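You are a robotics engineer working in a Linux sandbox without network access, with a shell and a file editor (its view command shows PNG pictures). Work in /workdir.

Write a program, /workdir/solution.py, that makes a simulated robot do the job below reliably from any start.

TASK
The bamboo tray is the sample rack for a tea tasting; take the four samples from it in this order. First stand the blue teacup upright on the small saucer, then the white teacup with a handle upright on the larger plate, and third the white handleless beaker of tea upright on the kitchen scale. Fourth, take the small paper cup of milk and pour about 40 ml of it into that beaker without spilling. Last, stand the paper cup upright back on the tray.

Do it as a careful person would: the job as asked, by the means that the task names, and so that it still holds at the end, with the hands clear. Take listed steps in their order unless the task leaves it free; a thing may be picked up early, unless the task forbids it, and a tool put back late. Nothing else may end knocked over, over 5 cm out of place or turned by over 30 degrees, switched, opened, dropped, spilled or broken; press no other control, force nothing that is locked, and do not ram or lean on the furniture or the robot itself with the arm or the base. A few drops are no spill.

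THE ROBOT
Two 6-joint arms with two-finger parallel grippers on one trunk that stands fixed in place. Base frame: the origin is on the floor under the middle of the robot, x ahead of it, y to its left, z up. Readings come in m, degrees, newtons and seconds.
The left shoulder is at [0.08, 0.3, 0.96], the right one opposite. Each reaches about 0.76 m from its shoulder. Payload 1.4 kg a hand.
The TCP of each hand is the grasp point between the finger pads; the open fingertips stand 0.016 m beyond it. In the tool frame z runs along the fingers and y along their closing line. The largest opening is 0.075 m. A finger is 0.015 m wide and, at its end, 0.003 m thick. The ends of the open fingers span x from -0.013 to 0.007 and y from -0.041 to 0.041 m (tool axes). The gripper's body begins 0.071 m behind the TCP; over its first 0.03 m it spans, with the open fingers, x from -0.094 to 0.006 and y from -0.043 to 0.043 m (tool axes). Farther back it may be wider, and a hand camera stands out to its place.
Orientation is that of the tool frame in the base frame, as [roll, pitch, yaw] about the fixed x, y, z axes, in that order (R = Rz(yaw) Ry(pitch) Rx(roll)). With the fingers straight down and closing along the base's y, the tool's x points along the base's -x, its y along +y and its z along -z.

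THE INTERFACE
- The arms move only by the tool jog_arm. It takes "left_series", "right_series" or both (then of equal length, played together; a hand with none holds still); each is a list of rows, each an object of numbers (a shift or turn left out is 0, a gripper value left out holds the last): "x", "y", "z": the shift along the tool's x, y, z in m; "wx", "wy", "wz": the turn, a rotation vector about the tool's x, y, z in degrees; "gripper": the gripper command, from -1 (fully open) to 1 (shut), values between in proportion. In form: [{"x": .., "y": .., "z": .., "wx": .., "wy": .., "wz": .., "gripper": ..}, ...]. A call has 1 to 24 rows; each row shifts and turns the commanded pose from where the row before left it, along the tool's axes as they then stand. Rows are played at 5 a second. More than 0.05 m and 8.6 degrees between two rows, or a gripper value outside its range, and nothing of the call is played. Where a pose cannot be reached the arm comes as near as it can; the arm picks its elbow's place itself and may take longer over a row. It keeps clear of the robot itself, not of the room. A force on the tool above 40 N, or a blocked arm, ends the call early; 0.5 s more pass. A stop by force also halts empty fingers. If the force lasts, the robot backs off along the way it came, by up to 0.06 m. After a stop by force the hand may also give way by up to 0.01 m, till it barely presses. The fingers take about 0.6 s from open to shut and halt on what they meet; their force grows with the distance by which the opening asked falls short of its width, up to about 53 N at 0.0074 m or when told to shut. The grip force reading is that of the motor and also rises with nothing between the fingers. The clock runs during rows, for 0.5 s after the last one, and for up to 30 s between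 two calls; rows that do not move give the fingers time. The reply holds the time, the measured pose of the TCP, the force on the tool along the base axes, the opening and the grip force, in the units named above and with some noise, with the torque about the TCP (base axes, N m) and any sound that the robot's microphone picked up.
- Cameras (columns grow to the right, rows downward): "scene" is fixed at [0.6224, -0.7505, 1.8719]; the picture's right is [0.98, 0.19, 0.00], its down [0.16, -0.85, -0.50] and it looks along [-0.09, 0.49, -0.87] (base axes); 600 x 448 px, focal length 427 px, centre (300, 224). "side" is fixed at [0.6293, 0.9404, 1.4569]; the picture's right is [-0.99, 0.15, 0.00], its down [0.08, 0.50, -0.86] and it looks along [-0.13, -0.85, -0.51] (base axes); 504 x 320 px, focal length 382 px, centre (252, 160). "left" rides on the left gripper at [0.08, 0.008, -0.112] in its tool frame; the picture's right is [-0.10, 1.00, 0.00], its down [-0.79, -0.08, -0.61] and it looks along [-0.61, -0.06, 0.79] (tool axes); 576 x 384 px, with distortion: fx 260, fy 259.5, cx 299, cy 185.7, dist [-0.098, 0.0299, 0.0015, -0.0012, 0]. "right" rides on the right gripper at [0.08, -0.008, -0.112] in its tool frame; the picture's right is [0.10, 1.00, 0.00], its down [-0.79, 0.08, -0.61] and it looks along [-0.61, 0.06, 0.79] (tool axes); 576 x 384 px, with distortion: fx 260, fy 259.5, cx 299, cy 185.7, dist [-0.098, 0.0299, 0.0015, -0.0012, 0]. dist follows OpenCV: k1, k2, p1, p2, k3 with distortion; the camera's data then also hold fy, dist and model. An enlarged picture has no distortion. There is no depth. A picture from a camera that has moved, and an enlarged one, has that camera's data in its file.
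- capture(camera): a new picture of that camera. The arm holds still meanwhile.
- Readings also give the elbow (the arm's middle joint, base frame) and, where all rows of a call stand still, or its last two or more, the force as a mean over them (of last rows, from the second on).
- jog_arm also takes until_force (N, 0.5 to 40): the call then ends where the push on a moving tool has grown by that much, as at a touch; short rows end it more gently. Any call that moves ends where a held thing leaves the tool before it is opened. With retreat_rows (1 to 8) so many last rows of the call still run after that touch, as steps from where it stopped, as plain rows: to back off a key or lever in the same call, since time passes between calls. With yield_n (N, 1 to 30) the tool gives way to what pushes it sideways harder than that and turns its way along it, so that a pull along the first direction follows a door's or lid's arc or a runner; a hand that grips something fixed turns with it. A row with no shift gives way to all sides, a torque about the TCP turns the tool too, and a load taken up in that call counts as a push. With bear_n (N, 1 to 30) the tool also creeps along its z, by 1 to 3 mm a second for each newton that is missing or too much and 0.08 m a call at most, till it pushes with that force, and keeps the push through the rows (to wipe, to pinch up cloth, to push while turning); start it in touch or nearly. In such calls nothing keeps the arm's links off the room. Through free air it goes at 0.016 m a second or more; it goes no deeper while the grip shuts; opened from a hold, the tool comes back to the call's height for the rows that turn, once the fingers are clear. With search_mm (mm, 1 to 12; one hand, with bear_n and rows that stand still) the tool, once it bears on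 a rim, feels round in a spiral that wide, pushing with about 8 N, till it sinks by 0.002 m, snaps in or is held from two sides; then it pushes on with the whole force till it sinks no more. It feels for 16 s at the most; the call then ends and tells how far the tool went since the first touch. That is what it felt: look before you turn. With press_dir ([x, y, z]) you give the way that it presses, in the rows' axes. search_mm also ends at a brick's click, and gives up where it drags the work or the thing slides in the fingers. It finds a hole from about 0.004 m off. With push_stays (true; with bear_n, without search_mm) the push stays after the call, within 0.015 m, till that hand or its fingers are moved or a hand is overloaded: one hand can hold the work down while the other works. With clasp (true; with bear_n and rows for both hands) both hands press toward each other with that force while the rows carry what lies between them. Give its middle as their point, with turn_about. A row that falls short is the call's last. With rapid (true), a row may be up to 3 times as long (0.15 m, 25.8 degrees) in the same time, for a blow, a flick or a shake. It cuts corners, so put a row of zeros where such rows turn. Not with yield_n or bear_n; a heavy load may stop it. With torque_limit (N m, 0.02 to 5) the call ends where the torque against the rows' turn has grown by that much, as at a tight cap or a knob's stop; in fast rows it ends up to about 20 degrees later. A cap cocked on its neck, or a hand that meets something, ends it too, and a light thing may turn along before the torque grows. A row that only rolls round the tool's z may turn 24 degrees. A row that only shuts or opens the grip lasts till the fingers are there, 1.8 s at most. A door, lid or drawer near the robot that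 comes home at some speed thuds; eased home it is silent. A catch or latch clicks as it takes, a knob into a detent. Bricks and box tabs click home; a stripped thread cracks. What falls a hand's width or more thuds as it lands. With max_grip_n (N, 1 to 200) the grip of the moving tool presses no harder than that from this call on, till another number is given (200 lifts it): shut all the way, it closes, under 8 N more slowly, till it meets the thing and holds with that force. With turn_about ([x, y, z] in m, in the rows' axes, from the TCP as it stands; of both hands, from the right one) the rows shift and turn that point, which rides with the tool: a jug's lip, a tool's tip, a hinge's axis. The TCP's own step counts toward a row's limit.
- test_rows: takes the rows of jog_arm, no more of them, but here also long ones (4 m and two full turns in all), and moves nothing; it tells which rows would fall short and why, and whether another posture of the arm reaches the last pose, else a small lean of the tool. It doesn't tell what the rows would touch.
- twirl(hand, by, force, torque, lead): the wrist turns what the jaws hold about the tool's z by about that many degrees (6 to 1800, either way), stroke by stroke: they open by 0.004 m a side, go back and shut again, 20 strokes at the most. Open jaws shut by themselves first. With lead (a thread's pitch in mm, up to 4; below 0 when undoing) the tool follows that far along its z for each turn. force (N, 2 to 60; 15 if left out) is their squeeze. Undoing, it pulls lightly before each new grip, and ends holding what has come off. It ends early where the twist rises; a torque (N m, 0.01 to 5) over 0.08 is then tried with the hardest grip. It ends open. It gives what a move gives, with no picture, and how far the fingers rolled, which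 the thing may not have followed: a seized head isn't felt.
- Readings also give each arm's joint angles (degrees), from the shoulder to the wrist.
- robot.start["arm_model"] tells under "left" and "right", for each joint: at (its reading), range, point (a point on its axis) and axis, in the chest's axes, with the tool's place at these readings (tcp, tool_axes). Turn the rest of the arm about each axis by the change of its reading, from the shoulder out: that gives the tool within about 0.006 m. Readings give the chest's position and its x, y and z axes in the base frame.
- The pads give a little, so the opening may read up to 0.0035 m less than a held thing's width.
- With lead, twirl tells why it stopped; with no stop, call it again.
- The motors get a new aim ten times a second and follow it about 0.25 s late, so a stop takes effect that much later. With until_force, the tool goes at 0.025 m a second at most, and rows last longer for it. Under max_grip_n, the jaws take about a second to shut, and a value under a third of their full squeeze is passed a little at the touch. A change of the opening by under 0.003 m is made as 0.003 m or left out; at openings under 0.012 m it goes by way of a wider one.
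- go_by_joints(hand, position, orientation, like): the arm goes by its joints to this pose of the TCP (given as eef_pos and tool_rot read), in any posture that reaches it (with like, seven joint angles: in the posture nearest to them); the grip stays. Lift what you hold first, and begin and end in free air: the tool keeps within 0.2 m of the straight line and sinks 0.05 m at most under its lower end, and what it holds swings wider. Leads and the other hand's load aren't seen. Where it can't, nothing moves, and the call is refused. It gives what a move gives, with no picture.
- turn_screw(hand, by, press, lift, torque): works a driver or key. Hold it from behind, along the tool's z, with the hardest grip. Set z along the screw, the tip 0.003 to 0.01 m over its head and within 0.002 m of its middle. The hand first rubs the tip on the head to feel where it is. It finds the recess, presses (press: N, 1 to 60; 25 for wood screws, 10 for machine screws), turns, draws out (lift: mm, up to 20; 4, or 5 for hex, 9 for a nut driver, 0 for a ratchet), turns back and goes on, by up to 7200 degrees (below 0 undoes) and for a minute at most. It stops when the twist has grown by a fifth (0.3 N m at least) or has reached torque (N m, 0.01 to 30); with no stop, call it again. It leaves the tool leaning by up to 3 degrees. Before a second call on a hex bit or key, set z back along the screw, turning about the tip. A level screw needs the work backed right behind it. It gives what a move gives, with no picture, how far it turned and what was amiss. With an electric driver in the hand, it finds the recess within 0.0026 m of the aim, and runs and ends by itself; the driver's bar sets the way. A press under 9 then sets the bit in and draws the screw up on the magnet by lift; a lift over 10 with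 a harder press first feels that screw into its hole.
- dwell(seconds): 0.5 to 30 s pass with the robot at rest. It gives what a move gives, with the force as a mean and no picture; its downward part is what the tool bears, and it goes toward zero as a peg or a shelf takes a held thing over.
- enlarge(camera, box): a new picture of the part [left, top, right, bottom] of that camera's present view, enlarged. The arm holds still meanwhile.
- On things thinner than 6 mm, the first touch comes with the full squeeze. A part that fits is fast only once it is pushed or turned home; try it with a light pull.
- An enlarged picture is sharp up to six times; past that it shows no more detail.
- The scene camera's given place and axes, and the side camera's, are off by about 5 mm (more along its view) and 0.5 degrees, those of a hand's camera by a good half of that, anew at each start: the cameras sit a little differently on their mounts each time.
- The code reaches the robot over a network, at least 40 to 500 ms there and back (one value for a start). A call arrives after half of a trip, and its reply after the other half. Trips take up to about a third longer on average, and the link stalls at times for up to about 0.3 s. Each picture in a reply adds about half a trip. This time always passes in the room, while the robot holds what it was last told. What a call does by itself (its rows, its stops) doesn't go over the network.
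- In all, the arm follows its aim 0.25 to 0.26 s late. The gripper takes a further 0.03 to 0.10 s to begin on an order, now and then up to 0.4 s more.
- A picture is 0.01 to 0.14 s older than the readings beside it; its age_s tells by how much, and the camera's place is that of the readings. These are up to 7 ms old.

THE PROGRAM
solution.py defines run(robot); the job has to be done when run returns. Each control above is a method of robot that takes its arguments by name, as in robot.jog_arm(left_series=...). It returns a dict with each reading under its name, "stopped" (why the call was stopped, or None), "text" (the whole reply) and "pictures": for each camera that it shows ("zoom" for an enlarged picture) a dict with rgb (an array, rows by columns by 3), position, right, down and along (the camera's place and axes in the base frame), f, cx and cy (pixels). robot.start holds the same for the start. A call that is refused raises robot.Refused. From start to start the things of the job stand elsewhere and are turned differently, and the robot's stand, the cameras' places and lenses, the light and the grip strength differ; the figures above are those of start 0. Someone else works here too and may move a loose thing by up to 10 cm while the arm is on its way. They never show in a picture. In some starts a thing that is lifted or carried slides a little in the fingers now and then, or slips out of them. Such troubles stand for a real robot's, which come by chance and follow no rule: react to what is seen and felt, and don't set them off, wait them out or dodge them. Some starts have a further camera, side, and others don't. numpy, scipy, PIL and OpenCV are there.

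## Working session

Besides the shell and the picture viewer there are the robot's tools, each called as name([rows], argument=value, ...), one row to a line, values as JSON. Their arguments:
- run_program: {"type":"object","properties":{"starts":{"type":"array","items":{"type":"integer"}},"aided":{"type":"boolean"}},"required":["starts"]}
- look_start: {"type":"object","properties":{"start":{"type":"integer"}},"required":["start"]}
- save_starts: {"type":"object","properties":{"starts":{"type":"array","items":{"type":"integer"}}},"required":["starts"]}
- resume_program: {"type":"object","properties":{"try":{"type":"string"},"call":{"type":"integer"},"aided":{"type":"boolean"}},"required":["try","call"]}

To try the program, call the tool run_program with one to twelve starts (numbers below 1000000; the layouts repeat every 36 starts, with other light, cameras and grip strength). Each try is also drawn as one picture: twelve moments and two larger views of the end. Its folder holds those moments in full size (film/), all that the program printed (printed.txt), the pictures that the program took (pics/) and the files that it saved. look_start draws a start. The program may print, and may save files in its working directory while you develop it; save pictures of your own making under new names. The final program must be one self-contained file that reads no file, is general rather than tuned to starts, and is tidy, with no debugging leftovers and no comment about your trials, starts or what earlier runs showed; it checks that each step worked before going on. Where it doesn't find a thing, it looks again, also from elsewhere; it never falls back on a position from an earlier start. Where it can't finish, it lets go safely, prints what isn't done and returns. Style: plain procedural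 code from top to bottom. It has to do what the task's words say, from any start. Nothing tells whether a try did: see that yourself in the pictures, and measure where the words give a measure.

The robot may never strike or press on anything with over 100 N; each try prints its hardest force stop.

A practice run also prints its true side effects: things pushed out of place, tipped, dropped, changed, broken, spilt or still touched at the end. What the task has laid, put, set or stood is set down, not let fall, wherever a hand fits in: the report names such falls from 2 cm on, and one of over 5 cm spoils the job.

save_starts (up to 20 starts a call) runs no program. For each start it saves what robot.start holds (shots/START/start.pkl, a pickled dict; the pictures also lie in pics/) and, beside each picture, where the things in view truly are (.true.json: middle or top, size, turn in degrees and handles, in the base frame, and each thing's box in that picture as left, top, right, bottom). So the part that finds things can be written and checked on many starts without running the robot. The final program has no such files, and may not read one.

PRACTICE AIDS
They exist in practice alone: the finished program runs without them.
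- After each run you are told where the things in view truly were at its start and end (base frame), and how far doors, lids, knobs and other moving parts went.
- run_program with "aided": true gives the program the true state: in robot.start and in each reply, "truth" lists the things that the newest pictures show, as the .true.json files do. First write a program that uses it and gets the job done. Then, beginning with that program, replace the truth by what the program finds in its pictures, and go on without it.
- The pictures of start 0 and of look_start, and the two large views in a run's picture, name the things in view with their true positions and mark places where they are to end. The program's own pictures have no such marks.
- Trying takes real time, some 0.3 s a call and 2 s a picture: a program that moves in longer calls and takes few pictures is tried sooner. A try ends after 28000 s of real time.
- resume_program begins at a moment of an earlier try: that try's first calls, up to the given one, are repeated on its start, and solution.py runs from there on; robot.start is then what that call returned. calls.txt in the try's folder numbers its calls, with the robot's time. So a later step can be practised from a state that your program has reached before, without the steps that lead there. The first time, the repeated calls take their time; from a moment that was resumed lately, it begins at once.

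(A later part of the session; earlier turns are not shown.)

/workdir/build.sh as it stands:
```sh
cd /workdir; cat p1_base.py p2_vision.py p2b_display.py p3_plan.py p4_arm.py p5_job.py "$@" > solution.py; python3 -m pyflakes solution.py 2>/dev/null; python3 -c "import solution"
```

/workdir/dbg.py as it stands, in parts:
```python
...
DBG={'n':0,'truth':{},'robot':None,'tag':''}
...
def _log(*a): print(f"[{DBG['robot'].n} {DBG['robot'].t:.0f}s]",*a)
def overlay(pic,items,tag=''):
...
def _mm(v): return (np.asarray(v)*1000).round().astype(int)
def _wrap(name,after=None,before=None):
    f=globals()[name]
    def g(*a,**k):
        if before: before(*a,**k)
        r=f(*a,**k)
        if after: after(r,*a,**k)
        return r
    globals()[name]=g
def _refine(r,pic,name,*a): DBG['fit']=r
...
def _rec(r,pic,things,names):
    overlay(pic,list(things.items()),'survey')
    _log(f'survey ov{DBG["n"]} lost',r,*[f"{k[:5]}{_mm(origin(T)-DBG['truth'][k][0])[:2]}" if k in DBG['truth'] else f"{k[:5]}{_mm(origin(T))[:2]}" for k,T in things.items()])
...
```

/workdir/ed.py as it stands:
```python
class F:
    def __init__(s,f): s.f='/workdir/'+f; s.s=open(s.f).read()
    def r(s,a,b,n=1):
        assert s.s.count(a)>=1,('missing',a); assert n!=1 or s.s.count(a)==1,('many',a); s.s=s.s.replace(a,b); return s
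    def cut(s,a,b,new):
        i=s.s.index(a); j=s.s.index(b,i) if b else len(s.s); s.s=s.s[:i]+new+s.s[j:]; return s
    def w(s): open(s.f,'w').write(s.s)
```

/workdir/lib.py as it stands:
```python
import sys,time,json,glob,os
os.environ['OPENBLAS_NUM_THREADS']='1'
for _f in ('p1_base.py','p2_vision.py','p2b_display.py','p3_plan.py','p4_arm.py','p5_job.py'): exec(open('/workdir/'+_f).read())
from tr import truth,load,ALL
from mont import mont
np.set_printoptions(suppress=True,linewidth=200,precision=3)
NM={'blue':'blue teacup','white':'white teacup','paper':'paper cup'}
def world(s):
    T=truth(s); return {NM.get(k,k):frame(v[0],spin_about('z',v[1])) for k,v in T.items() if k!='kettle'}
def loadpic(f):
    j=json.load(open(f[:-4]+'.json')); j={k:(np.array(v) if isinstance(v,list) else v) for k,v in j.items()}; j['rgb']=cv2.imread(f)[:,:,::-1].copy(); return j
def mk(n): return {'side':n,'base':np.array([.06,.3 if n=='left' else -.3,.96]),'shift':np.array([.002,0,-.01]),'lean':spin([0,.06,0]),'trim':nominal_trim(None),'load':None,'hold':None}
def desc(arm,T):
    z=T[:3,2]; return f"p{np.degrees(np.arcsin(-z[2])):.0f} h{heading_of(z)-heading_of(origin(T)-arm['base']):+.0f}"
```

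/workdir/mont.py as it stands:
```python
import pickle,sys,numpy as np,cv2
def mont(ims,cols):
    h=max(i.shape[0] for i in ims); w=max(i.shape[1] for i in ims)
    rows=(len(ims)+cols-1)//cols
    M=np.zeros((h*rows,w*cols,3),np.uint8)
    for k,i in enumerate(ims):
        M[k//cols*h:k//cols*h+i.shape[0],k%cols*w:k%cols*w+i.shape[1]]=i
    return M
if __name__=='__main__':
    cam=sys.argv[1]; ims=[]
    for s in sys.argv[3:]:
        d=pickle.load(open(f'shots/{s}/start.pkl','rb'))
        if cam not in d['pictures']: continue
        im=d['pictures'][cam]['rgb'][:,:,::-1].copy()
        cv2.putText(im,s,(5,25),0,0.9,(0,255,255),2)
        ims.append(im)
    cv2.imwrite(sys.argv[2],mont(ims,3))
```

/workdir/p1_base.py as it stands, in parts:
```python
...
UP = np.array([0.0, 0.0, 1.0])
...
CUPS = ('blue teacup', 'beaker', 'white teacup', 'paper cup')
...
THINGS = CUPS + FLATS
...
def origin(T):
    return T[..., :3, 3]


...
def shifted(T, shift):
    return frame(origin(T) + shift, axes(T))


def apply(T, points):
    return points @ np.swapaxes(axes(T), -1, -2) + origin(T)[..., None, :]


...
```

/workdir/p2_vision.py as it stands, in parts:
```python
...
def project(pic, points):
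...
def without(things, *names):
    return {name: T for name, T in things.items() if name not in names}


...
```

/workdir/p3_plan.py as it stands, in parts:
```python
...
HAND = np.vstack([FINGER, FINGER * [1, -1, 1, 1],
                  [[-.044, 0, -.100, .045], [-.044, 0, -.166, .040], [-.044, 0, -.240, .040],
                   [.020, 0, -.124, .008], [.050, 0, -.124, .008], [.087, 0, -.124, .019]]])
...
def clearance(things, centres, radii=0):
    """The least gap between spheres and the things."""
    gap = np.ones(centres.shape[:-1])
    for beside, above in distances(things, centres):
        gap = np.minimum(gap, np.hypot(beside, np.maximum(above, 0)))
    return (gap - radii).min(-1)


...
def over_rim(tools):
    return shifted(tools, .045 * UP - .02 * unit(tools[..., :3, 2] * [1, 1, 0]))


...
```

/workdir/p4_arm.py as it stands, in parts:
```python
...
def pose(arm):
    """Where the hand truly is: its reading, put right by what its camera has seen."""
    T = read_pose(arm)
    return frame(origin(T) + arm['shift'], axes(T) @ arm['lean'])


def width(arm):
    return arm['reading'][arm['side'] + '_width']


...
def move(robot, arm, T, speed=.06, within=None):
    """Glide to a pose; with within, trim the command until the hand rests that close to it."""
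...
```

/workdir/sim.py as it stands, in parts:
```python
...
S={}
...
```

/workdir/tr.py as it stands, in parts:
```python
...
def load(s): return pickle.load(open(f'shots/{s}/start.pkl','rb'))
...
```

```bash
cd /workdir && python3 - <<'E'
from ed import F
F('p3_plan.py').r("for below in (without(things, *CUPS), things):","for below in (without(things, *CUPS) if arm['load'] else {}, things):").r("risks.max() / 10, route","risks.max() / 2, route").w()
F('p5_job.py').r("move(robot, arm, shifted(pose(arm), .045 * UP), .05)","move(robot, arm, over_rim(pose(arm)), .05)").w()
F('sim.py').r("print(s,*r,a[1],a[5],'|',b[1],b[5])","g={n:clearance({n:T},apply(b[2],HAND[:,:3])[:,None],HAND[:,3,None]) for n,T in without(S['W0'],b[1]).items()}; n=min(g,key=lambda n:g[n].min()); print(s,*r,a[1],a[5],'|',b[1],n,g[n].argmin())").w()
E
python3 sim.py 1 2 5 7 9 11 14 15
```

```text
1  r46 r32 l36 l30 room 14 gap 8 cgap 19 x 430 z 938 calls 182 6s [] white teacup move<carry | white teacup blue teacup 19
2  r46 r32 l40 l42 room 10 gap 14 cgap 19 x 466 z 938 calls 187 6s [] white teacup move<carry | white teacup blue teacup 19
5  r46 r32 l46 l44 room 9 gap 18 cgap 18 x 427 z 938 calls 190 6s [] white teacup move<carry | white teacup blue teacup 19
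7  r46 r32 l44 l40 room 6 gap 16 cgap 19 x 447 z 938 calls 183 6s [] white teacup move<carry | white teacup blue teacup 19
9  r46 r30 l42 l46 room 9 gap 7 cgap 19 x 473 z 938 calls 187 5s [] None move<pick | white teacup blue teacup 19
11  r46 r32 l36 l36 room 9 gap 16 cgap 18 x 477 z 938 calls 176 5s [] white teacup move<carry | white teacup blue teacup 19
14  r46 r32 l40 l42 room 7 gap 14 cgap 19 x 483 z 960 calls 195 6s [] white teacup move<carry | white teacup blue teacup 19
15  r46 r32 l40 l46 room 19 gap 4 cgap 19 x 427 z 938 calls 192 6s [] white teacup move<carry | white teacup blue teacup 19
```

```bash
cd /workdir && sed -i "s/without(S\['W0'\],b\[1\]).items()}/without(dict(S['W0'],**{'blue teacup':S['W']['blue teacup']}),b[1]).items()}/" sim.py && python3 sim.py 1 9 14 15 1 9 1 9 14 15 7 11 | head -4
```

```text
1  r46 r32 l36 l30 room 14 gap 8 cgap 19 x 430 z 938 calls 182 6s [] white teacup move<carry | white teacup tray 19
9  r46 r30 l42 l46 room 9 gap 7 cgap 19 x 473 z 938 calls 187 5s [] None move<pick | white teacup tray 19
14  r46 r32 l40 l42 room 7 gap 14 cgap 19 x 483 z 960 calls 195 5s [] white teacup move<carry | white teacup tray 19
15  r46 r32 l40 l46 room 19 gap 4 cgap 19 x 427 z 938 calls 192 4s [] white teacup move<carry | white teacup tray 19
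```

View /workdir/v/a.png

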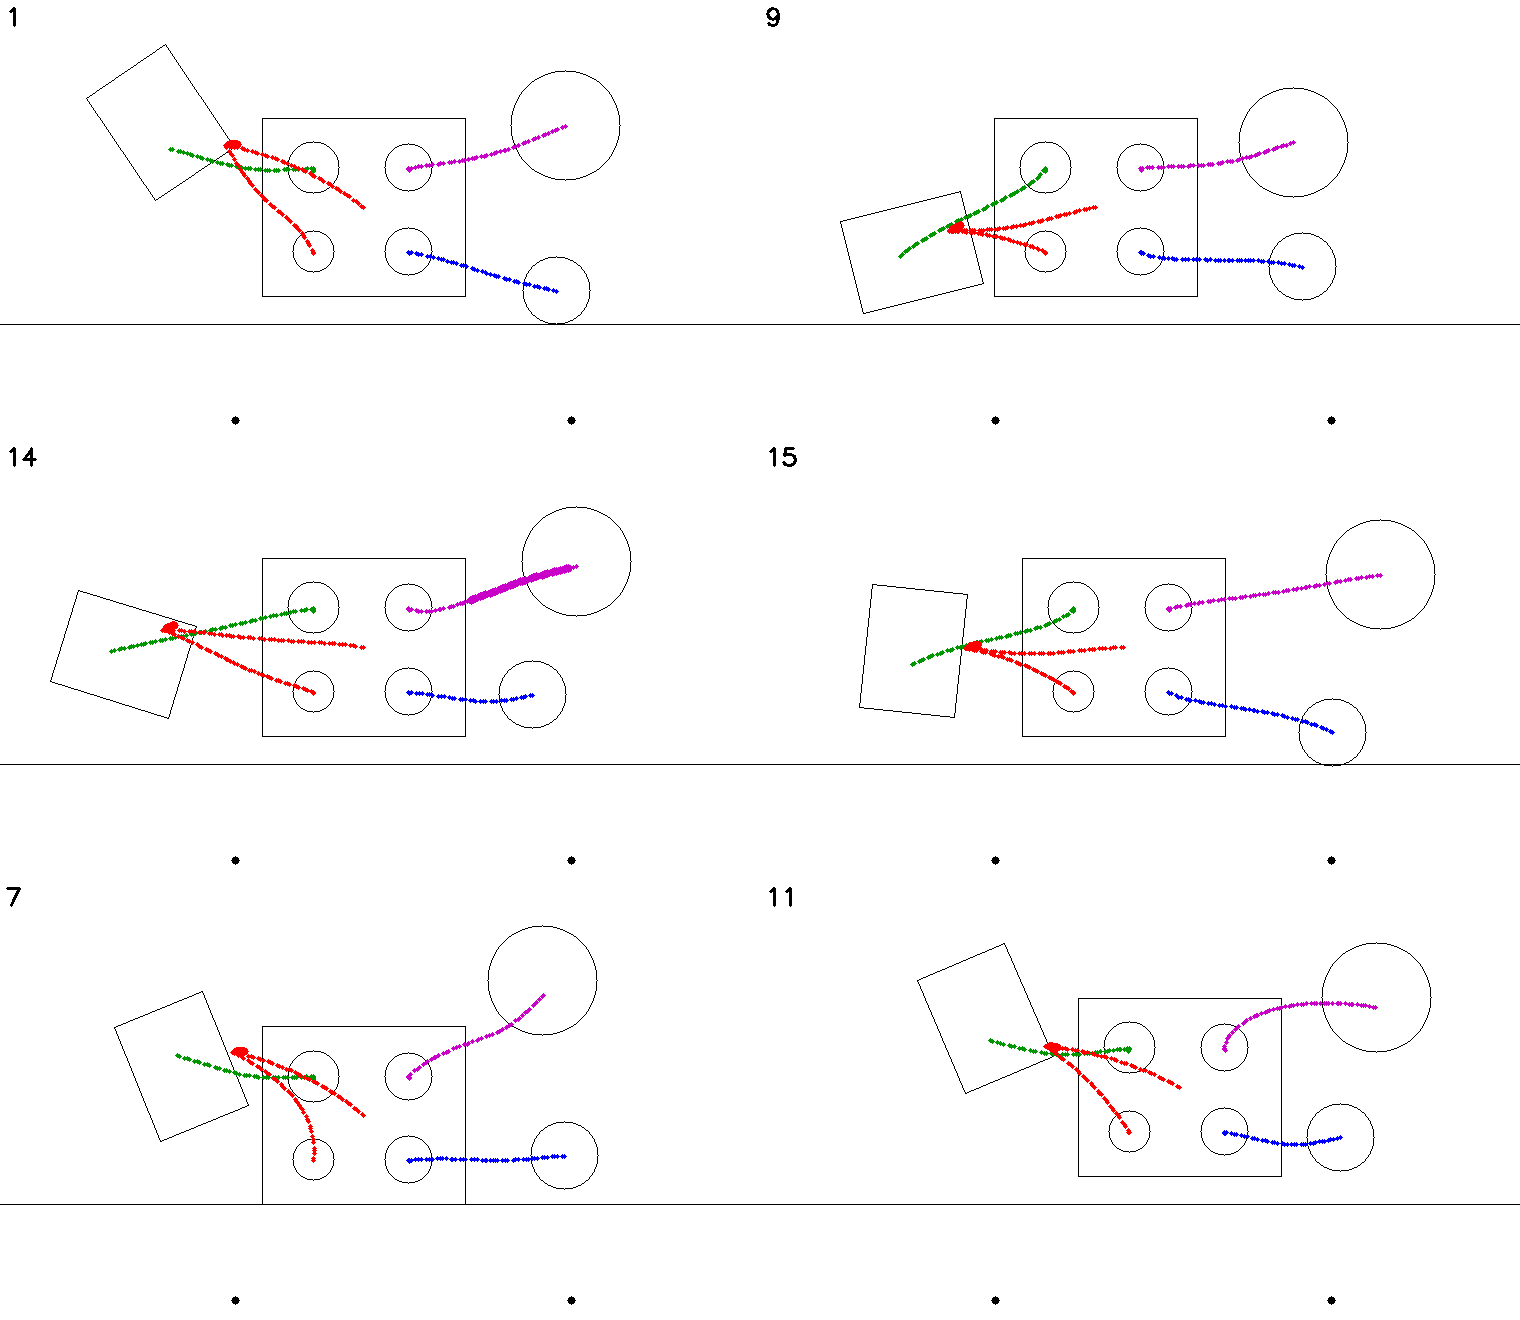

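```bash
cd /workdir && python3 - <<'E'
from ed import F
f=F('dbg.py')
f.r("if old is not None and k!=DBG.get('held') and np.linalg.norm(old[0]-c)>.008: _log('  TRUTH MOVED'","if old is not None and k in THINGS and k!=DBG.get('held') and np.linalg.norm(old[0]-c)>.008: _say('  TRUTH MOVED'")
f.r("np.linalg.norm(old[0]-c[0])>.008: _log(","np.linalg.norm(old[0]-c[0])>.008: _say(")
f.r("print('  !!',s.n,k,r.get('stopped'),r.get('heard'))","_say('  !!',k,str(r.get('stopped'))[:70],r.get('heard'))")
f.r('''def _log(*a): print(f"[{DBG['robot'].n} {DBG['robot'].t:.0f}s]",*a)''','''def _log(*a):
    with open('log.txt','a') as f: print(f"[{DBG['robot'].n} {DBG['robot'].t:.0f}s]",*a,file=f)
def _say(*a): _log(*a); print(f"[{DBG['robot'].n}]",*a)''')
f.r("""def _refine(r,pic,name,*a): DBG['fit']=r
""","""def _refine(r,pic,name,*a): DBG['fit']=r; DBG.setdefault('fits',[]).append(r)
""")
f.r("""    F,q,seen=DBG['fit']; overlay(""","""    F,q,seen=max(DBG['fits'][-5:],key=lambda f:f[1]+9*(f[0] is r)); DBG['fits']=[]; overlay(""")
f.r("""_wrap('sight',_sight)""","""    if r is None or q<.68:
        _pickle.dump(({k:v for k,v in pic.items() if k!='features'},name,T,a),open(f'sight{DBG["n"]:03d}.pkl','wb'))
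    if r is None: print('rejected',name,DBG['n'])
_wrap('sight',_sight)""")
f.r("def _rec(r,pic,things,names):","def _rec(r,pic,things,names,*a):\n    if r: print('lost',r,DBG['n']+1)")
f.r("_wrap('stays',lambda r,robot,arms,things,name:_log('  stays',name,r,'q%.2f s%.2f'%DBG['fit'][1:]))","""def _inplace(r,pic,things,name,w):
    if r is not True:
        overlay(pic,[(name,DBG['fit'][0])],'in place'); (_say if r is False else _log)(f'  in_place ov{DBG["n"]}',name,r,'q%.2f s%.2f'%DBG['fit'][1:],_mm(origin(DBG['fit'][0])-origin(things[name])))
_wrap('in_place',_inplace)
def _move(r,robot,arm,T,*a):
    if arm['load'] and sys._getframe(2).f_code.co_name=='carry': _log('   step',_mm(origin(T@arm['hold'])),'miss',_mm(origin(pose(arm))-origin(T)),f'w{width(arm)*1000:.1f}')
_wrap('move',_move)
def _play(r,robot,arm,c):
    if arm['load']: DBG.setdefault('z',[]).append(int((pose(arm)@arm['hold'])[2,3]*1000))
_wrap('play',_play)
_wrap('carry',lambda *a:_log('  z',*DBG.pop('z',[])),lambda *a:DBG.pop('z',0))""")
f.r("import time as _time,","import sys, time as _time,")
f.r("_log('LOOKOUTS',len(r))","_say('LOOKOUTS',len(r))").r("_log('LOOK AGAIN')","_say('LOOK AGAIN')").r("_log('END real'","_say('END real'")
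f.w()
E
sh build.sh dbg.py && echo built
```

```text
built
```

run_program(starts=[2,3,6,7,9,13], aided=true)

```text
start 2: the program ran to its end; ended at 488 s after 407 calls; force stops 0; side effects: none; picture: runs/013_start2/film.png
truly, at the start (base frame, m): teacup middle [0.5, -0.022, 0.947], turned -90.0 degrees; saucer middle [0.467, -0.297, 0.918], turned -38.0 degrees; teacup middle [0.65, -0.022, 0.947], turned -90.0 degrees; side plate middle [0.738, -0.316, 0.92], turned -82.0 degrees; china beaker middle [0.65, 0.16, 0.955], turned 90.0 degrees; kitchen scale middle [0.593, 0.423, 0.919], turned -46.0 degrees; small paper cup middle [0.5, 0.16, 0.965], turned 90.0 degrees; bamboo tray middle [0.58, 0.07, 0.918], turned 90.0 degrees; kitchen scale tare button middle [0.569, 0.324, 0.929], slid to -0.0 (shut 0.0, open 0.002); left crockery cupboard door middle [0.427, 0.354, 0.51], turned to 0.0 degrees (shut 0.0, open 108.0); right crockery cupboard door middle [0.427, -0.094, 0.51], turned to 0.0 degrees (shut 0.0, open 108.0)
truly, at the end (base frame, m): teacup middle [0.463, -0.309, 0.945], turned -114.0 degrees; saucer middle [0.467, -0.297, 0.918], turned -38.0 degrees; teacup middle [0.732, -0.335, 0.947], turned -112.0 degrees; side plate middle [0.738, -0.316, 0.92], turned -82.0 degrees; china beaker middle [0.611, 0.447, 0.967], turned 118.0 degrees; kitchen scale middle [0.593, 0.423, 0.919], turned -46.0 degrees; small paper cup middle [0.586, 0.062, 0.965], turned 89.0 degrees; bamboo tray middle [0.58, 0.07, 0.918], turned 90.0 degrees; kitchen scale tare button middle [0.569, 0.324, 0.929], slid to -0.0 (shut 0.0, open 0.002)
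truly, parts that move: kitchen scale tare button slides from 0 (shut) to 2 (open) mm: -0 at the start, -0 to -0 on the way, -0 at the end; left crockery cupboard door turns from 0 (shut) to 108 (open) degrees: 0 at the start, 0 to 0 on the way, 0 at the end; right crockery cupboard door turns from 0 (shut) to 108 (open) degrees: 0 at the start, 0 to 0 on the way, 0 at the end; kettle lid turns from 0 (shut) to 82 (open) degrees: -0 at the start, -0 to -0 on the way, -0 at the end
The scale gained 42 g of milk.
[407] END real 1059 blue [1 0 4] t0 white[-1 -7  6] t0 beake[18 24 18] t0 paper[ 6 -8  6] t0

start 3: the program ran to its end; ended at 359 s after 281 calls; force stops 0; side effects: none; picture: runs/013_start3/film.png
truly, at the start (base frame, m): teacup middle [0.5, -0.022, 0.947], turned -90.0 degrees; saucer middle [0.442, -0.306, 0.918], turned 143.0 degrees; teacup middle [0.65, -0.022, 0.947], turned -90.0 degrees; side plate middle [0.727, -0.315, 0.92], turned -52.0 degrees; china beaker middle [0.65, 0.16, 0.955], turned 90.0 degrees; kitchen scale middle [0.523, 0.442, 0.919], turned -109.0 degrees; small paper cup middle [0.5, 0.16, 0.965], turned 90.0 degrees; bamboo tray middle [0.58, 0.07, 0.918], turned 90.0 degrees; kitchen scale tare button middle [0.424, 0.417, 0.929], slid to -0.0 (shut 0.0, open 0.002); left crockery cupboard door middle [0.427, 0.354, 0.51], turned to 0.0 degrees (shut 0.0, open 108.0); right crockery cupboard door middle [0.427, -0.094, 0.51], turned to 0.0 degrees (shut 0.0, open 108.0)
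truly, at the end (base frame, m): teacup middle [0.438, -0.318, 0.945], turned -110.0 degrees; saucer middle [0.442, -0.306, 0.918], turned 143.0 degrees; teacup middle [0.714, -0.311, 0.947], turned -110.0 degrees; side plate middle [0.727, -0.315, 0.92], turned -52.0 degrees; china beaker middle [0.65, 0.16, 0.955], turned 90.0 degrees; kitchen scale middle [0.523, 0.442, 0.919], turned -109.0 degrees; small paper cup middle [0.5, 0.16, 0.965], turned 90.0 degrees; bamboo tray middle [0.58, 0.07, 0.918], turned 90.0 degrees; kitchen scale tare button middle [0.424, 0.417, 0.929], slid to -0.0 (shut 0.0, open 0.002); kettle switch middle [0.601, -0.717, 0.948], turned to 0.0 degrees (shut 0.0, open 14.0)
truly, parts that move: kitchen scale tare button slides from 0 (shut) to 2 (open) mm: -0 at the start, -0 to -0 on the way, -0 at the end; left crockery cupboard door turns from 0 (shut) to 108 (open) degrees: 0 at the start, 0 to 0 on the way, 0 at the end; right crockery cupboard door turns from 0 (shut) to 108 (open) degrees: 0 at the start, 0 to 0 on the way, 0 at the end; kettle switch turns from 0 (shut) to 14 (open) degrees: 0 at the start, 0 to 0 on the way, 0 at the end; kettle lid turns from 0 (shut) to 82 (open) degrees: -0 at the start, -0 to -0 on the way, -0 at the end
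[170]   in_place ov29 beaker False q0.96 s0.71 [  0 -25   4]
Interrupted: the beaker is no longer where it was.
[183]   in_place ov32 beaker False q0.96 s0.75 [  0 -27   3]
Interrupted: the beaker is no longer where it was.
[196]   in_place ov35 beaker False q0.98 s0.71 [  0 -25   4]
Interrupted: the beaker is no longer where it was.
[209]   in_place ov38 beaker False q0.96 s0.71 [  0 -26   4]
Interrupted: the beaker is no longer where it was.
[222]   in_place ov41 beaker False q0.98 s0.70 [  0 -26   4]
Interrupted: the beaker is no longer where it was.
[235]   in_place ov44 beaker False q0.94 s0.74 [  0 -27   3]
Interrupted: the beaker is no longer where it was.
[248]   in_place ov47 beaker False q0.98 s0.71 [  0 -25   4]
Interrupted: the beaker is no longer where it was.
[261]   in_place ov50 beaker False q0.98 s0.71 [  0 -25   4]
Interrupted: the beaker is no longer where it was.
[274]   in_place ov53 beaker False q0.94 s0.74 [  0 -26   3]
Interrupted: the beaker is no longer where it was.
The scale gained 0 g of milk.
Not done: the beaker is not in its place on the scale.
Not done: the paper cup is not in its place on the tray.
Not done: the beaker has less than 40 ml of milk.
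[281] END real 574 blue [0 0 4] t0 white[-9 16  6] t0 beake[ 127 -282    6] t0 paper[-80  90   6] t0

start 6: the program ran to its end; ended at 447 s after 435 calls; force stops 0; side effects: none; picture: runs/013_start6/film.png
truly, at the start (base frame, m): teacup middle [0.5, -0.022, 0.947], turned -90.0 degrees; saucer middle [0.479, -0.259, 0.918], turned -51.0 degrees; teacup middle [0.65, -0.022, 0.947], turned -90.0 degrees; side plate middle [0.699, -0.392, 0.92], turned -103.0 degrees; china beaker middle [0.65, 0.16, 0.955], turned 90.0 degrees; kitchen scale middle [0.502, 0.429, 0.919], turned 89.0 degrees; small paper cup middle [0.5, 0.16, 0.965], turned 90.0 degrees; bamboo tray middle [0.58, 0.07, 0.918], turned 90.0 degrees; kitchen scale tare button middle [0.589, 0.482, 0.929], slid to -0.0 (shut 0.0, open 0.002); left crockery cupboard door middle [0.427, 0.354, 0.51], turned to 0.0 degrees (shut 0.0, open 108.0); right crockery cupboard door middle [0.427, -0.094, 0.51], turned to 0.0 degrees (shut 0.0, open 108.0)
truly, at the end (base frame, m): teacup middle [0.476, -0.27, 0.945], turned -100.0 degrees; saucer middle [0.479, -0.259, 0.918], turned -51.0 degrees; teacup middle [0.694, -0.405, 0.947], turned -134.0 degrees; side plate middle [0.699, -0.392, 0.92], turned -103.0 degrees; china beaker middle [0.482, 0.432, 0.967], turned 126.0 degrees; kitchen scale middle [0.502, 0.429, 0.919], turned 89.0 degrees; small paper cup middle [0.588, 0.073, 0.965], turned 69.0 degrees; bamboo tray middle [0.58, 0.07, 0.918], turned 90.0 degrees; kitchen scale tare button middle [0.589, 0.482, 0.929], slid to -0.0 (shut 0.0, open 0.002)
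truly, parts that move: kitchen scale tare button slides from 0 (shut) to 2 (open) mm: -0 at the start, -0 to -0 on the way, -0 at the end; left crockery cupboard door turns from 0 (shut) to 108 (open) degrees: 0 at the start, 0 to 0 on the way, 0 at the end; right crockery cupboard door turns from 0 (shut) to 108 (open) degrees: 0 at the start, 0 to 0 on the way, 0 at the end; kettle switch turns from 0 (shut) to 14 (open) degrees: 0 at the start, 0 to 0 on the way, 0 at the end; kettle lid turns from 0 (shut) to 82 (open) degrees: -0 at the start, -0 to -0 on the way, -0 at the end; second supply unit drawer slides from 0 (shut) to 475 (open) mm: 0 at the start, 0 to 0 on the way, 0 at the end
[54]   in_place ov7 saucer False q0.70 s0.42 [ 25 -21   3]
The scale gained 42 g of milk.
[435] END real 991 blue [-1  2  4] t0 white[ 4 -4  6] t0 beake[-20   3  18] t0 paper[8 3 6] t0

start 7: the program ran to its end; ended at 462 s after 416 calls; force stops 0; side effects: none; picture: runs/013_start7/film.png
truly, at the start (base frame, m): teacup middle [0.45, -0.022, 0.947], turned -90.0 degrees; saucer middle [0.458, -0.288, 0.918], turned 15.0 degrees; teacup middle [0.6, -0.022, 0.947], turned -90.0 degrees; side plate middle [0.77, -0.249, 0.92], turned -97.0 degrees; china beaker middle [0.6, 0.16, 0.955], turned 90.0 degrees; kitchen scale middle [0.617, 0.396, 0.919], turned -68.0 degrees; small paper cup middle [0.45, 0.16, 0.965], turned 90.0 degrees; bamboo tray middle [0.53, 0.07, 0.918], turned 90.0 degrees; kitchen scale tare button middle [0.558, 0.313, 0.929], slid to -0.0 (shut 0.0, open 0.002); kettle switch middle [0.551, -0.717, 0.948], turned to 0.0 degrees (shut 0.0, open 14.0)
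truly, at the end (base frame, m): teacup middle [0.459, -0.3, 0.945], turned -94.0 degrees; saucer middle [0.458, -0.288, 0.918], turned 15.0 degrees; teacup middle [0.743, -0.255, 0.947], turned -91.0 degrees; side plate middle [0.77, -0.249, 0.92], turned -97.0 degrees; china beaker middle [0.637, 0.394, 0.967], turned 128.0 degrees; kitchen scale middle [0.617, 0.396, 0.919], turned -68.0 degrees; small paper cup middle [0.532, 0.08, 0.965], turned 85.0 degrees; bamboo tray middle [0.53, 0.07, 0.918], turned 90.0 degrees; kitchen scale tare button middle [0.558, 0.313, 0.929], slid to -0.0 (shut 0.0, open 0.002); kettle switch middle [0.551, -0.717, 0.948], turned to 0.0 degrees (shut 0.0, open 14.0); kettle lid middle [0.649, -0.665, 1.125], turned to -0.0 degrees (shut 0.0, open 82.0)
truly, parts that move: kitchen scale tare button slides from 0 (shut) to 2 (open) mm: -0 at the start, -0 to -0 on the way, -0 at the end; kettle switch turns from 0 (shut) to 14 (open) degrees: 0 at the start, 0 to 0 on the way, 0 at the end; kettle lid turns from 0 (shut) to 82 (open) degrees: -0 at the start, -0 to -0 on the way, -0 at the end
[38]   TRUTH MOVED blue teacup [ 7  0 -4]
The scale gained 43 g of milk.
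[416] END real 1128 blue [2 1 4] t0 white[-27   7   6] t0 beake[20 -2 18] t0 paper[ 2 10  6] t0

start 9: the program ran to its end; ended at 2488 s after 2558 calls; force stops 0; side effects: none; picture: runs/013_start9/film.png
truly, at the start (base frame, m): teacup middle [0.5, 0.028, 0.947], turned -90.0 degrees; saucer middle [0.474, -0.248, 0.918], turned -75.0 degrees; teacup middle [0.65, 0.028, 0.947], turned -90.0 degrees; side plate middle [0.696, -0.232, 0.92], turned -105.0 degrees; china beaker middle [0.65, 0.21, 0.955], turned 90.0 degrees; kitchen scale middle [0.499, 0.449, 0.919], turned 14.0 degrees; small paper cup middle [0.5, 0.21, 0.965], turned 90.0 degrees; bamboo tray middle [0.58, 0.12, 0.918], turned 90.0 degrees; kitchen scale tare button middle [0.574, 0.38, 0.929], slid to -0.0 (shut 0.0, open 0.002); left crockery cupboard door middle [0.427, 0.404, 0.51], turned to 0.0 degrees (shut 0.0, open 108.0); top supply unit drawer middle [0.625, -0.58, 0.779], slid to 0.0 (shut 0.0, open 0.475)
truly, at the end (base frame, m): teacup middle [0.465, -0.261, 0.945], turned -103.0 degrees; saucer middle [0.474, -0.248, 0.918], turned -75.0 degrees; teacup middle [0.693, -0.229, 0.947], turned -119.0 degrees; side plate middle [0.696, -0.232, 0.92], turned -105.0 degrees; china beaker middle [0.496, 0.466, 0.967], turned 134.0 degrees; kitchen scale middle [0.499, 0.449, 0.919], turned 14.0 degrees; small paper cup middle [0.498, 0.217, 0.965], turned 69.0 degrees; bamboo tray middle [0.581, 0.12, 0.918], turned 90.0 degrees; kitchen scale tare button middle [0.574, 0.38, 0.929], slid to -0.0 (shut 0.0, open 0.002); kettle switch middle [0.601, -0.667, 0.948], turned to 0.0 degrees (shut 0.0, open 14.0)
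truly, parts that move: kitchen scale tare button slides from 0 (shut) to 2 (open) mm: -0 at the start, -0 to -0 on the way, -0 at the end; left crockery cupboard door turns from 0 (shut) to 108 (open) degrees: 0 at the start, 0 to 0 on the way, 0 at the end; top supply unit drawer slides from 0 (shut) to 475 (open) mm: 0 at the start, 0 to 0 on the way, 0 at the end; kettle lid turns from 0 (shut) to 82 (open) degrees: -0 at the start, -0 to -0 on the way, -0 at the end; kettle switch turns from 0 (shut) to 14 (open) degrees: 0 at the start, 0 to 0 on the way, 0 at the end
[317] LOOKOUTS 3
[396] LOOKOUTS 3
[452] LOOKOUTS 3
[540] LOOKOUTS 3
[544]   !! jog_arm None click
[618] LOOK AGAIN
[641] LOOKOUTS 3
[727] LOOK AGAIN
Interrupted: the scale's display can't be read.
[795] LOOKOUTS 3
[869] LOOK AGAIN
[894] LOOKOUTS 3
[963] LOOK AGAIN
Interrupted: the scale's display can't be read.
[1038] LOOKOUTS 3
[1115] LOOK AGAIN
[1136] LOOKOUTS 3
[1218] LOOK AGAIN
Interrupted: the scale's display can't be read.
[1293] LOOKOUTS 3
[1369] LOOK AGAIN
[1389] LOOKOUTS 3
[1457] LOOK AGAIN
Interrupted: the scale's display can't be read.
[1545] LOOKOUTS 3
[1637] LOOK AGAIN
[1658] LOOKOUTS 3
[1743] LOOK AGAIN
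Interrupted: the scale's display can't be read.
[1816] LOOKOUTS 3
[1899] LOOK AGAIN
[1920] LOOKOUTS 3
[2000] LOOK AGAIN
Interrupted: the scale's display can't be read.
[2082] LOOKOUTS 3
[2157] LOOK AGAIN
[2180] LOOKOUTS 3
[2250] LOOK AGAIN
Interrupted: the scale's display can't be read.
[2322] LOOKOUTS 3
[2399] LOOK AGAIN
[2423] LOOKOUTS 3
[2505] LOOK AGAIN
Interrupted: the scale's display can't be read.
The scale gained 0 g of milk.
Not done: the paper cup is not in its place on the tray.
Not done: the beaker has less than 40 ml of milk.
[2558] END real 5599 blue [-6  0  4] t0 white[ 3 14  6] t0 beake[-3 17 18] t0 paper[-83  97   6] t0

start 13: the program ran to its end; ended at 442 s after 419 calls; force stops 0; side effects: none; picture: runs/013_start13/film.png
truly, at the start (base frame, m): teacup middle [0.5, -0.122, 0.947], turned -90.0 degrees; saucer middle [0.476, -0.452, 0.918], turned -37.0 degrees; teacup middle [0.65, -0.122, 0.947], turned -90.0 degrees; side plate middle [0.721, -0.38, 0.92], turned 30.0 degrees; china beaker middle [0.65, 0.06, 0.955], turned 90.0 degrees; kitchen scale middle [0.711, 0.367, 0.919], turned 109.0 degrees; small paper cup middle [0.5, 0.06, 0.965], turned 90.0 degrees; bamboo tray middle [0.58, -0.03, 0.918], turned 90.0 degrees; left crockery cupboard door middle [0.427, 0.254, 0.51], turned to 0.0 degrees (shut 0.0, open 108.0); right crockery cupboard door middle [0.427, -0.194, 0.51], turned to 0.0 degrees (shut 0.0, open 108.0)
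truly, at the end (base frame, m): teacup middle [0.469, -0.463, 0.945], turned -121.0 degrees; saucer middle [0.476, -0.452, 0.918], turned -37.0 degrees; teacup middle [0.703, -0.395, 0.947], turned -101.0 degrees; side plate middle [0.721, -0.38, 0.92], turned 30.0 degrees; china beaker middle [0.664, 0.355, 0.967], turned 111.0 degrees; kitchen scale middle [0.711, 0.367, 0.919], turned 109.0 degrees; small paper cup middle [0.574, -0.037, 0.965], turned 89.0 degrees; bamboo tray middle [0.58, -0.03, 0.918], turned 90.0 degrees
truly, parts that move: left crockery cupboard door turns from 0 (shut) to 108 (open) degrees: 0 at the start, 0 to 0 on the way, 0 at the end; right crockery cupboard door turns from 0 (shut) to 108 (open) degrees: 0 at the start, 0 to 0 on the way, 0 at the end; kettle lid turns from 0 (shut) to 82 (open) degrees: -0 at the start, -0 to -0 on the way, -0 at the end; kettle switch turns from 0 (shut) to 14 (open) degrees: 0 at the start, 0 to 0 on the way, 0 at the end; kitchen scale tare button slides from 0 (shut) to 2 (open) mm: -0 at the start, -0 to -0 on the way, -0 at the end
The scale gained 40 g of milk.
[419] END real 1029 blue [0 0 4] t0 white[-16  -2   6] t0 beake[-47 -12  18] t0 paper[-6 -7  6] t0
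```

```bash
cd /workdir
grep "survey\|in_place" runs/013_start3/log.txt | sed -n 1,6p | cut -c1-200; python3 - <<'E'
import cv2,numpy as np
from mont import mont
from lib import *
ims=[]
for s,ids,name in((3,(27,28,29),'beaker'),(6,(7,),'saucer')):
    pic=load(s)['pictures']['scene']; u=(project(pic,origin(world(s)[name])+.03*UP)*1.5).astype(int)
    for i in ids:
        im=cv2.imread(f'runs/013_start{s}/ov{i:03d}.jpg'); ims.append(cv2.resize(im[max(u[1]-80,0):max(u[1]-80,0)+160,u[0]-80:u[0]+80],None,fx=2.5,fy=2.5,interpolation=cv2.INTER_CUBIC))
cv2.imwrite('v/a.png',mont(ims,4))
E
```

```text
[17 26s] survey ov1 lost [] blue [ 1 11] beake[-1 12] white[-1 13] paper[1 9] plate[-1 24] sauce[ 4 26] tray[ 0 13] scale[-1  8]
[52 68s]   in_place ov7 saucer None q0.00 s0.00 [-7  2  0]
[56 71s]   in_place ov9 saucer None q1.00 s0.02 [-10   0   0]
[59 74s]   in_place ov10 saucer None q0.00 s0.00 [ 9 -3  0]
[64 79s]   in_place ov12 saucer None q0.00 s0.00 [16 -1  0]
[67 82s]   in_place ov13 saucer None q1.00 s0.19 [0 2 0]
```

View /workdir/v/a.png

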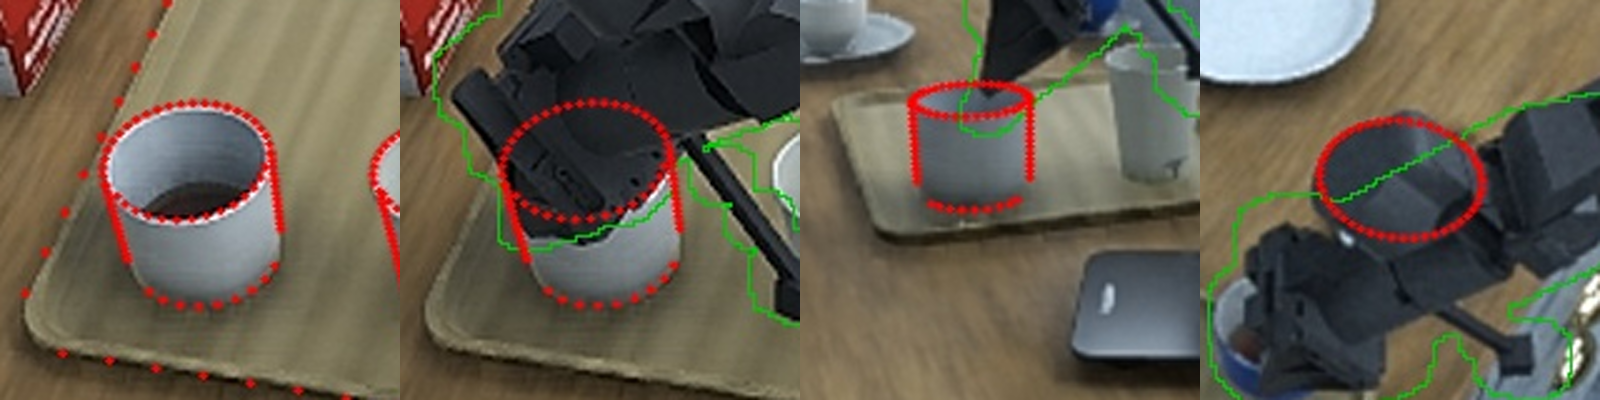

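```bash
cd /workdir && awk -F'[][ ]' '$2>300 && $2<560' runs/013_start9/log.txt | grep -v "step\|in_place\|sight\| z " | cut -c1-150 | head -40; python3 - <<'E'
from lib import *
d='runs/013_start9'
calls=[int(c.split()[0]) for c in open(d+'/calls.txt') if 'capture' in c or 'enlarge' in c]
fs=[f for f in sorted(glob.glob(d+'/pics/*.png')) if '/000_' not in f]
z=[(c,f) for c,f in zip(calls,fs) if 'zoom' in f and c>300][:12]; print(z[0],[c for c,f in z],len(fs),len(calls))
cv2.imwrite('v/a.png',mont([cv2.resize(cv2.imread(f),(400,290),interpolation=cv2.INTER_AREA) for c,f in z],4))
E
```

```text
[304 348s]  tip 36.0 is 34.8 w4.7 room 55 lip[ 16 -26  42] true lip[ 13 -31  45] 35
[305 348s]  hold l room 55 p[ 543  384 1082] pitch 36 lag[ -2   0 -14] r[ 0.1  2.5 -0. ] w4.7 cup[555 366 991] tilt 35.3 true[536 381 968] 35
[306 348s]   shift [  8   5 -15] lean [ 1.4  2.8 -1.8]
[308 352s]  tip 36.0 is 35.7 w4.7 room 55 lip[ 15 -29  45] true lip[ 15 -31  51] 35
[309 353s]  tip 43.0 is 42.4 w4.7 room 59 lip[ 14 -21  39] true lip[ 14 -24  45] 42
[311 355s]   glance scene None
[312 355s]   glance side None
[315 362s]  tip 0.0 is 1.5 w4.7 room 43 lip[ 44 -88  48] true lip[ 44 -86  54] 2
[316 362s]   glance scene None
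[317 362s]   glance side None
[317 362s] LOOKOUTS 3
[320 365s]  hold l room 47 p[ 559  349 1027] pitch 45 lag[-3 -1 -5] r[-0.9  0.8 -0.1] w4.7 cup[548 382 939] tilt 2.0 true[541 380 944] 2
[328 373s]  hold l room 43 p[ 486  358 1027] pitch 47 lag[ 0  0 -8] r[-0.4  1.1 -0.4] w4.7 cup[470 387 938] tilt 0.3 true[463 385 944] 0
[335 379s]  hold l room 36 p[ 447  374 1027] pitch 47 lag[-1 -3 -7] r[-0.8  1.  -0.9] w4.7 cup[423 396 939] tilt 1.9 true[417 395 945] 1
[342 385s]  hold l room 26 p[ 439  397 1028] pitch 45 lag[-1 -4 -4] r[-0.7  0.5 -0.9] w4.7 cup[410 415 941] tilt 0.7 true[403 413 947] 3
[347 390s]   glance scene 300
[349 391s]  hold l room 22 p[ 438  410 1027] pitch 45 lag[-1 -1 -2] r[-0.7 -0.  -0.3] w4.7 cup[409 427 938] tilt 2.0 true[401 423 946] 3
[357 398s]  hold l room 32 p[ 450  388 1026] pitch 47 lag[-2  1 -7] r[-0.3  1.3  0.4] w4.7 cup[422 408 939] tilt 1.8 true[417 409 944] 2
[364 404s]  hold l room 44 p[ 451  362 1025] pitch 46 lag[-2  1 -7] r[-0.4  1.6  0.5] w4.7 cup[431 391 938] tilt 0.9 true[426 390 942] 2
[371 411s]  hold l room 49 p[ 505  348 1027] pitch 46 lag[-5 -1 -6] r[-0.2  1.2  0.2] w4.7 cup[494 381 939] tilt 1.5 true[487 375 944] 2
[381 423s]  tip 36.0 is 35.8 w4.7 room 50 lip[ 11 -30  45] true lip[  9 -31  52] 37
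[382 423s]  hold l room 50 p[ 532  380 1087] pitch 37 lag[ -2   2 -12] r[0.  2.2 0.2] w4.7 cup[543 358 995] tilt 36.0 true[527 379 975] 37
[383 423s]   shift [  5   3 -13] lean [ 1.7  2.8 -2.1]
[387 428s]  tip 36.0 is 36.1 w4.7 room 51 lip[ 13 -30  39] true lip[ 15 -29  46] 36
[388 430s]  tip 49.0 is 48.0 w4.7 room 50 lip[  9 -15  35] true lip[ 12 -16  41] 49
[390 432s]   glance scene None
[391 432s]   glance side None
[394 439s]  tip 0.0 is 0.6 w4.7 room 44 lip[ 36 -94  38] true lip[ 39 -91  43] 0
[395 439s]   glance scene None
[396 439s]   glance side None
[396 439s] LOOKOUTS 3
[398 441s]  hold l room 47 p[ 548  342 1027] pitch 47 lag[-4  0 -2] r[-0.8  1.1  0. ] w4.7 cup[539 374 938] tilt 0.4 true[535 374 942] 0
[408 452s]  hold l room 48 p[ 465  346 1029] pitch 47 lag[-2 -1 -7] r[-0.3  1.4 -0.2] w4.7 cup[454 378 939] tilt 0.5 true[450 377 942] 1
[415 458s]  hold l room 43 p[ 439  371 1029] pitch 47 lag[-3 -3 -6] r[-0.6  0.9 -0.7] w4.7 cup[419 398 941] tilt 1.2 true[416 398 944] 1
[417 460s]   glance scene 300
[419 461s]  hold l room 45 p[ 440  373 1026] pitch 45 lag[-2 -1 -7] r[-0.6  1.4 -0.3] w4.7 cup[421 400 939] tilt 0.3 true[417 401 940] 2
[426 467s]  hold l room 51 p[ 458  348 1026] pitch 45 lag[-7  0 -8] r[-0.6  1.5  0.5] w4.7 cup[447 382 938] tilt 2.0 true[442 380 940] 2
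[434 476s]  hold l room 46 p[ 548  345 1030] pitch 47 lag[-5 -1 -5] r[-0.5  0.7  0.2] w4.7 cup[538 377 941] tilt 0.6 true[535 374 945] 0
[439 483s]  tip 36.0 is 35.7 w4.7 room 49 lip[ 13 -29  40] true lip[ 15 -29  45] 36
[440 483s]  hold l room 49 p[ 534  380 1082] pitch 37 lag[ -2   0 -15] r[-0.1  2.3 -0.2] w4.7 cup[544 359 991] tilt 35.8 true[532 381 969] 36
(335, 'runs/013_start9/pics/1193_zoom.png') [335, 337, 342, 369, 371, 377, 402, 406, 410, 457, 460, 496] 954 954
```

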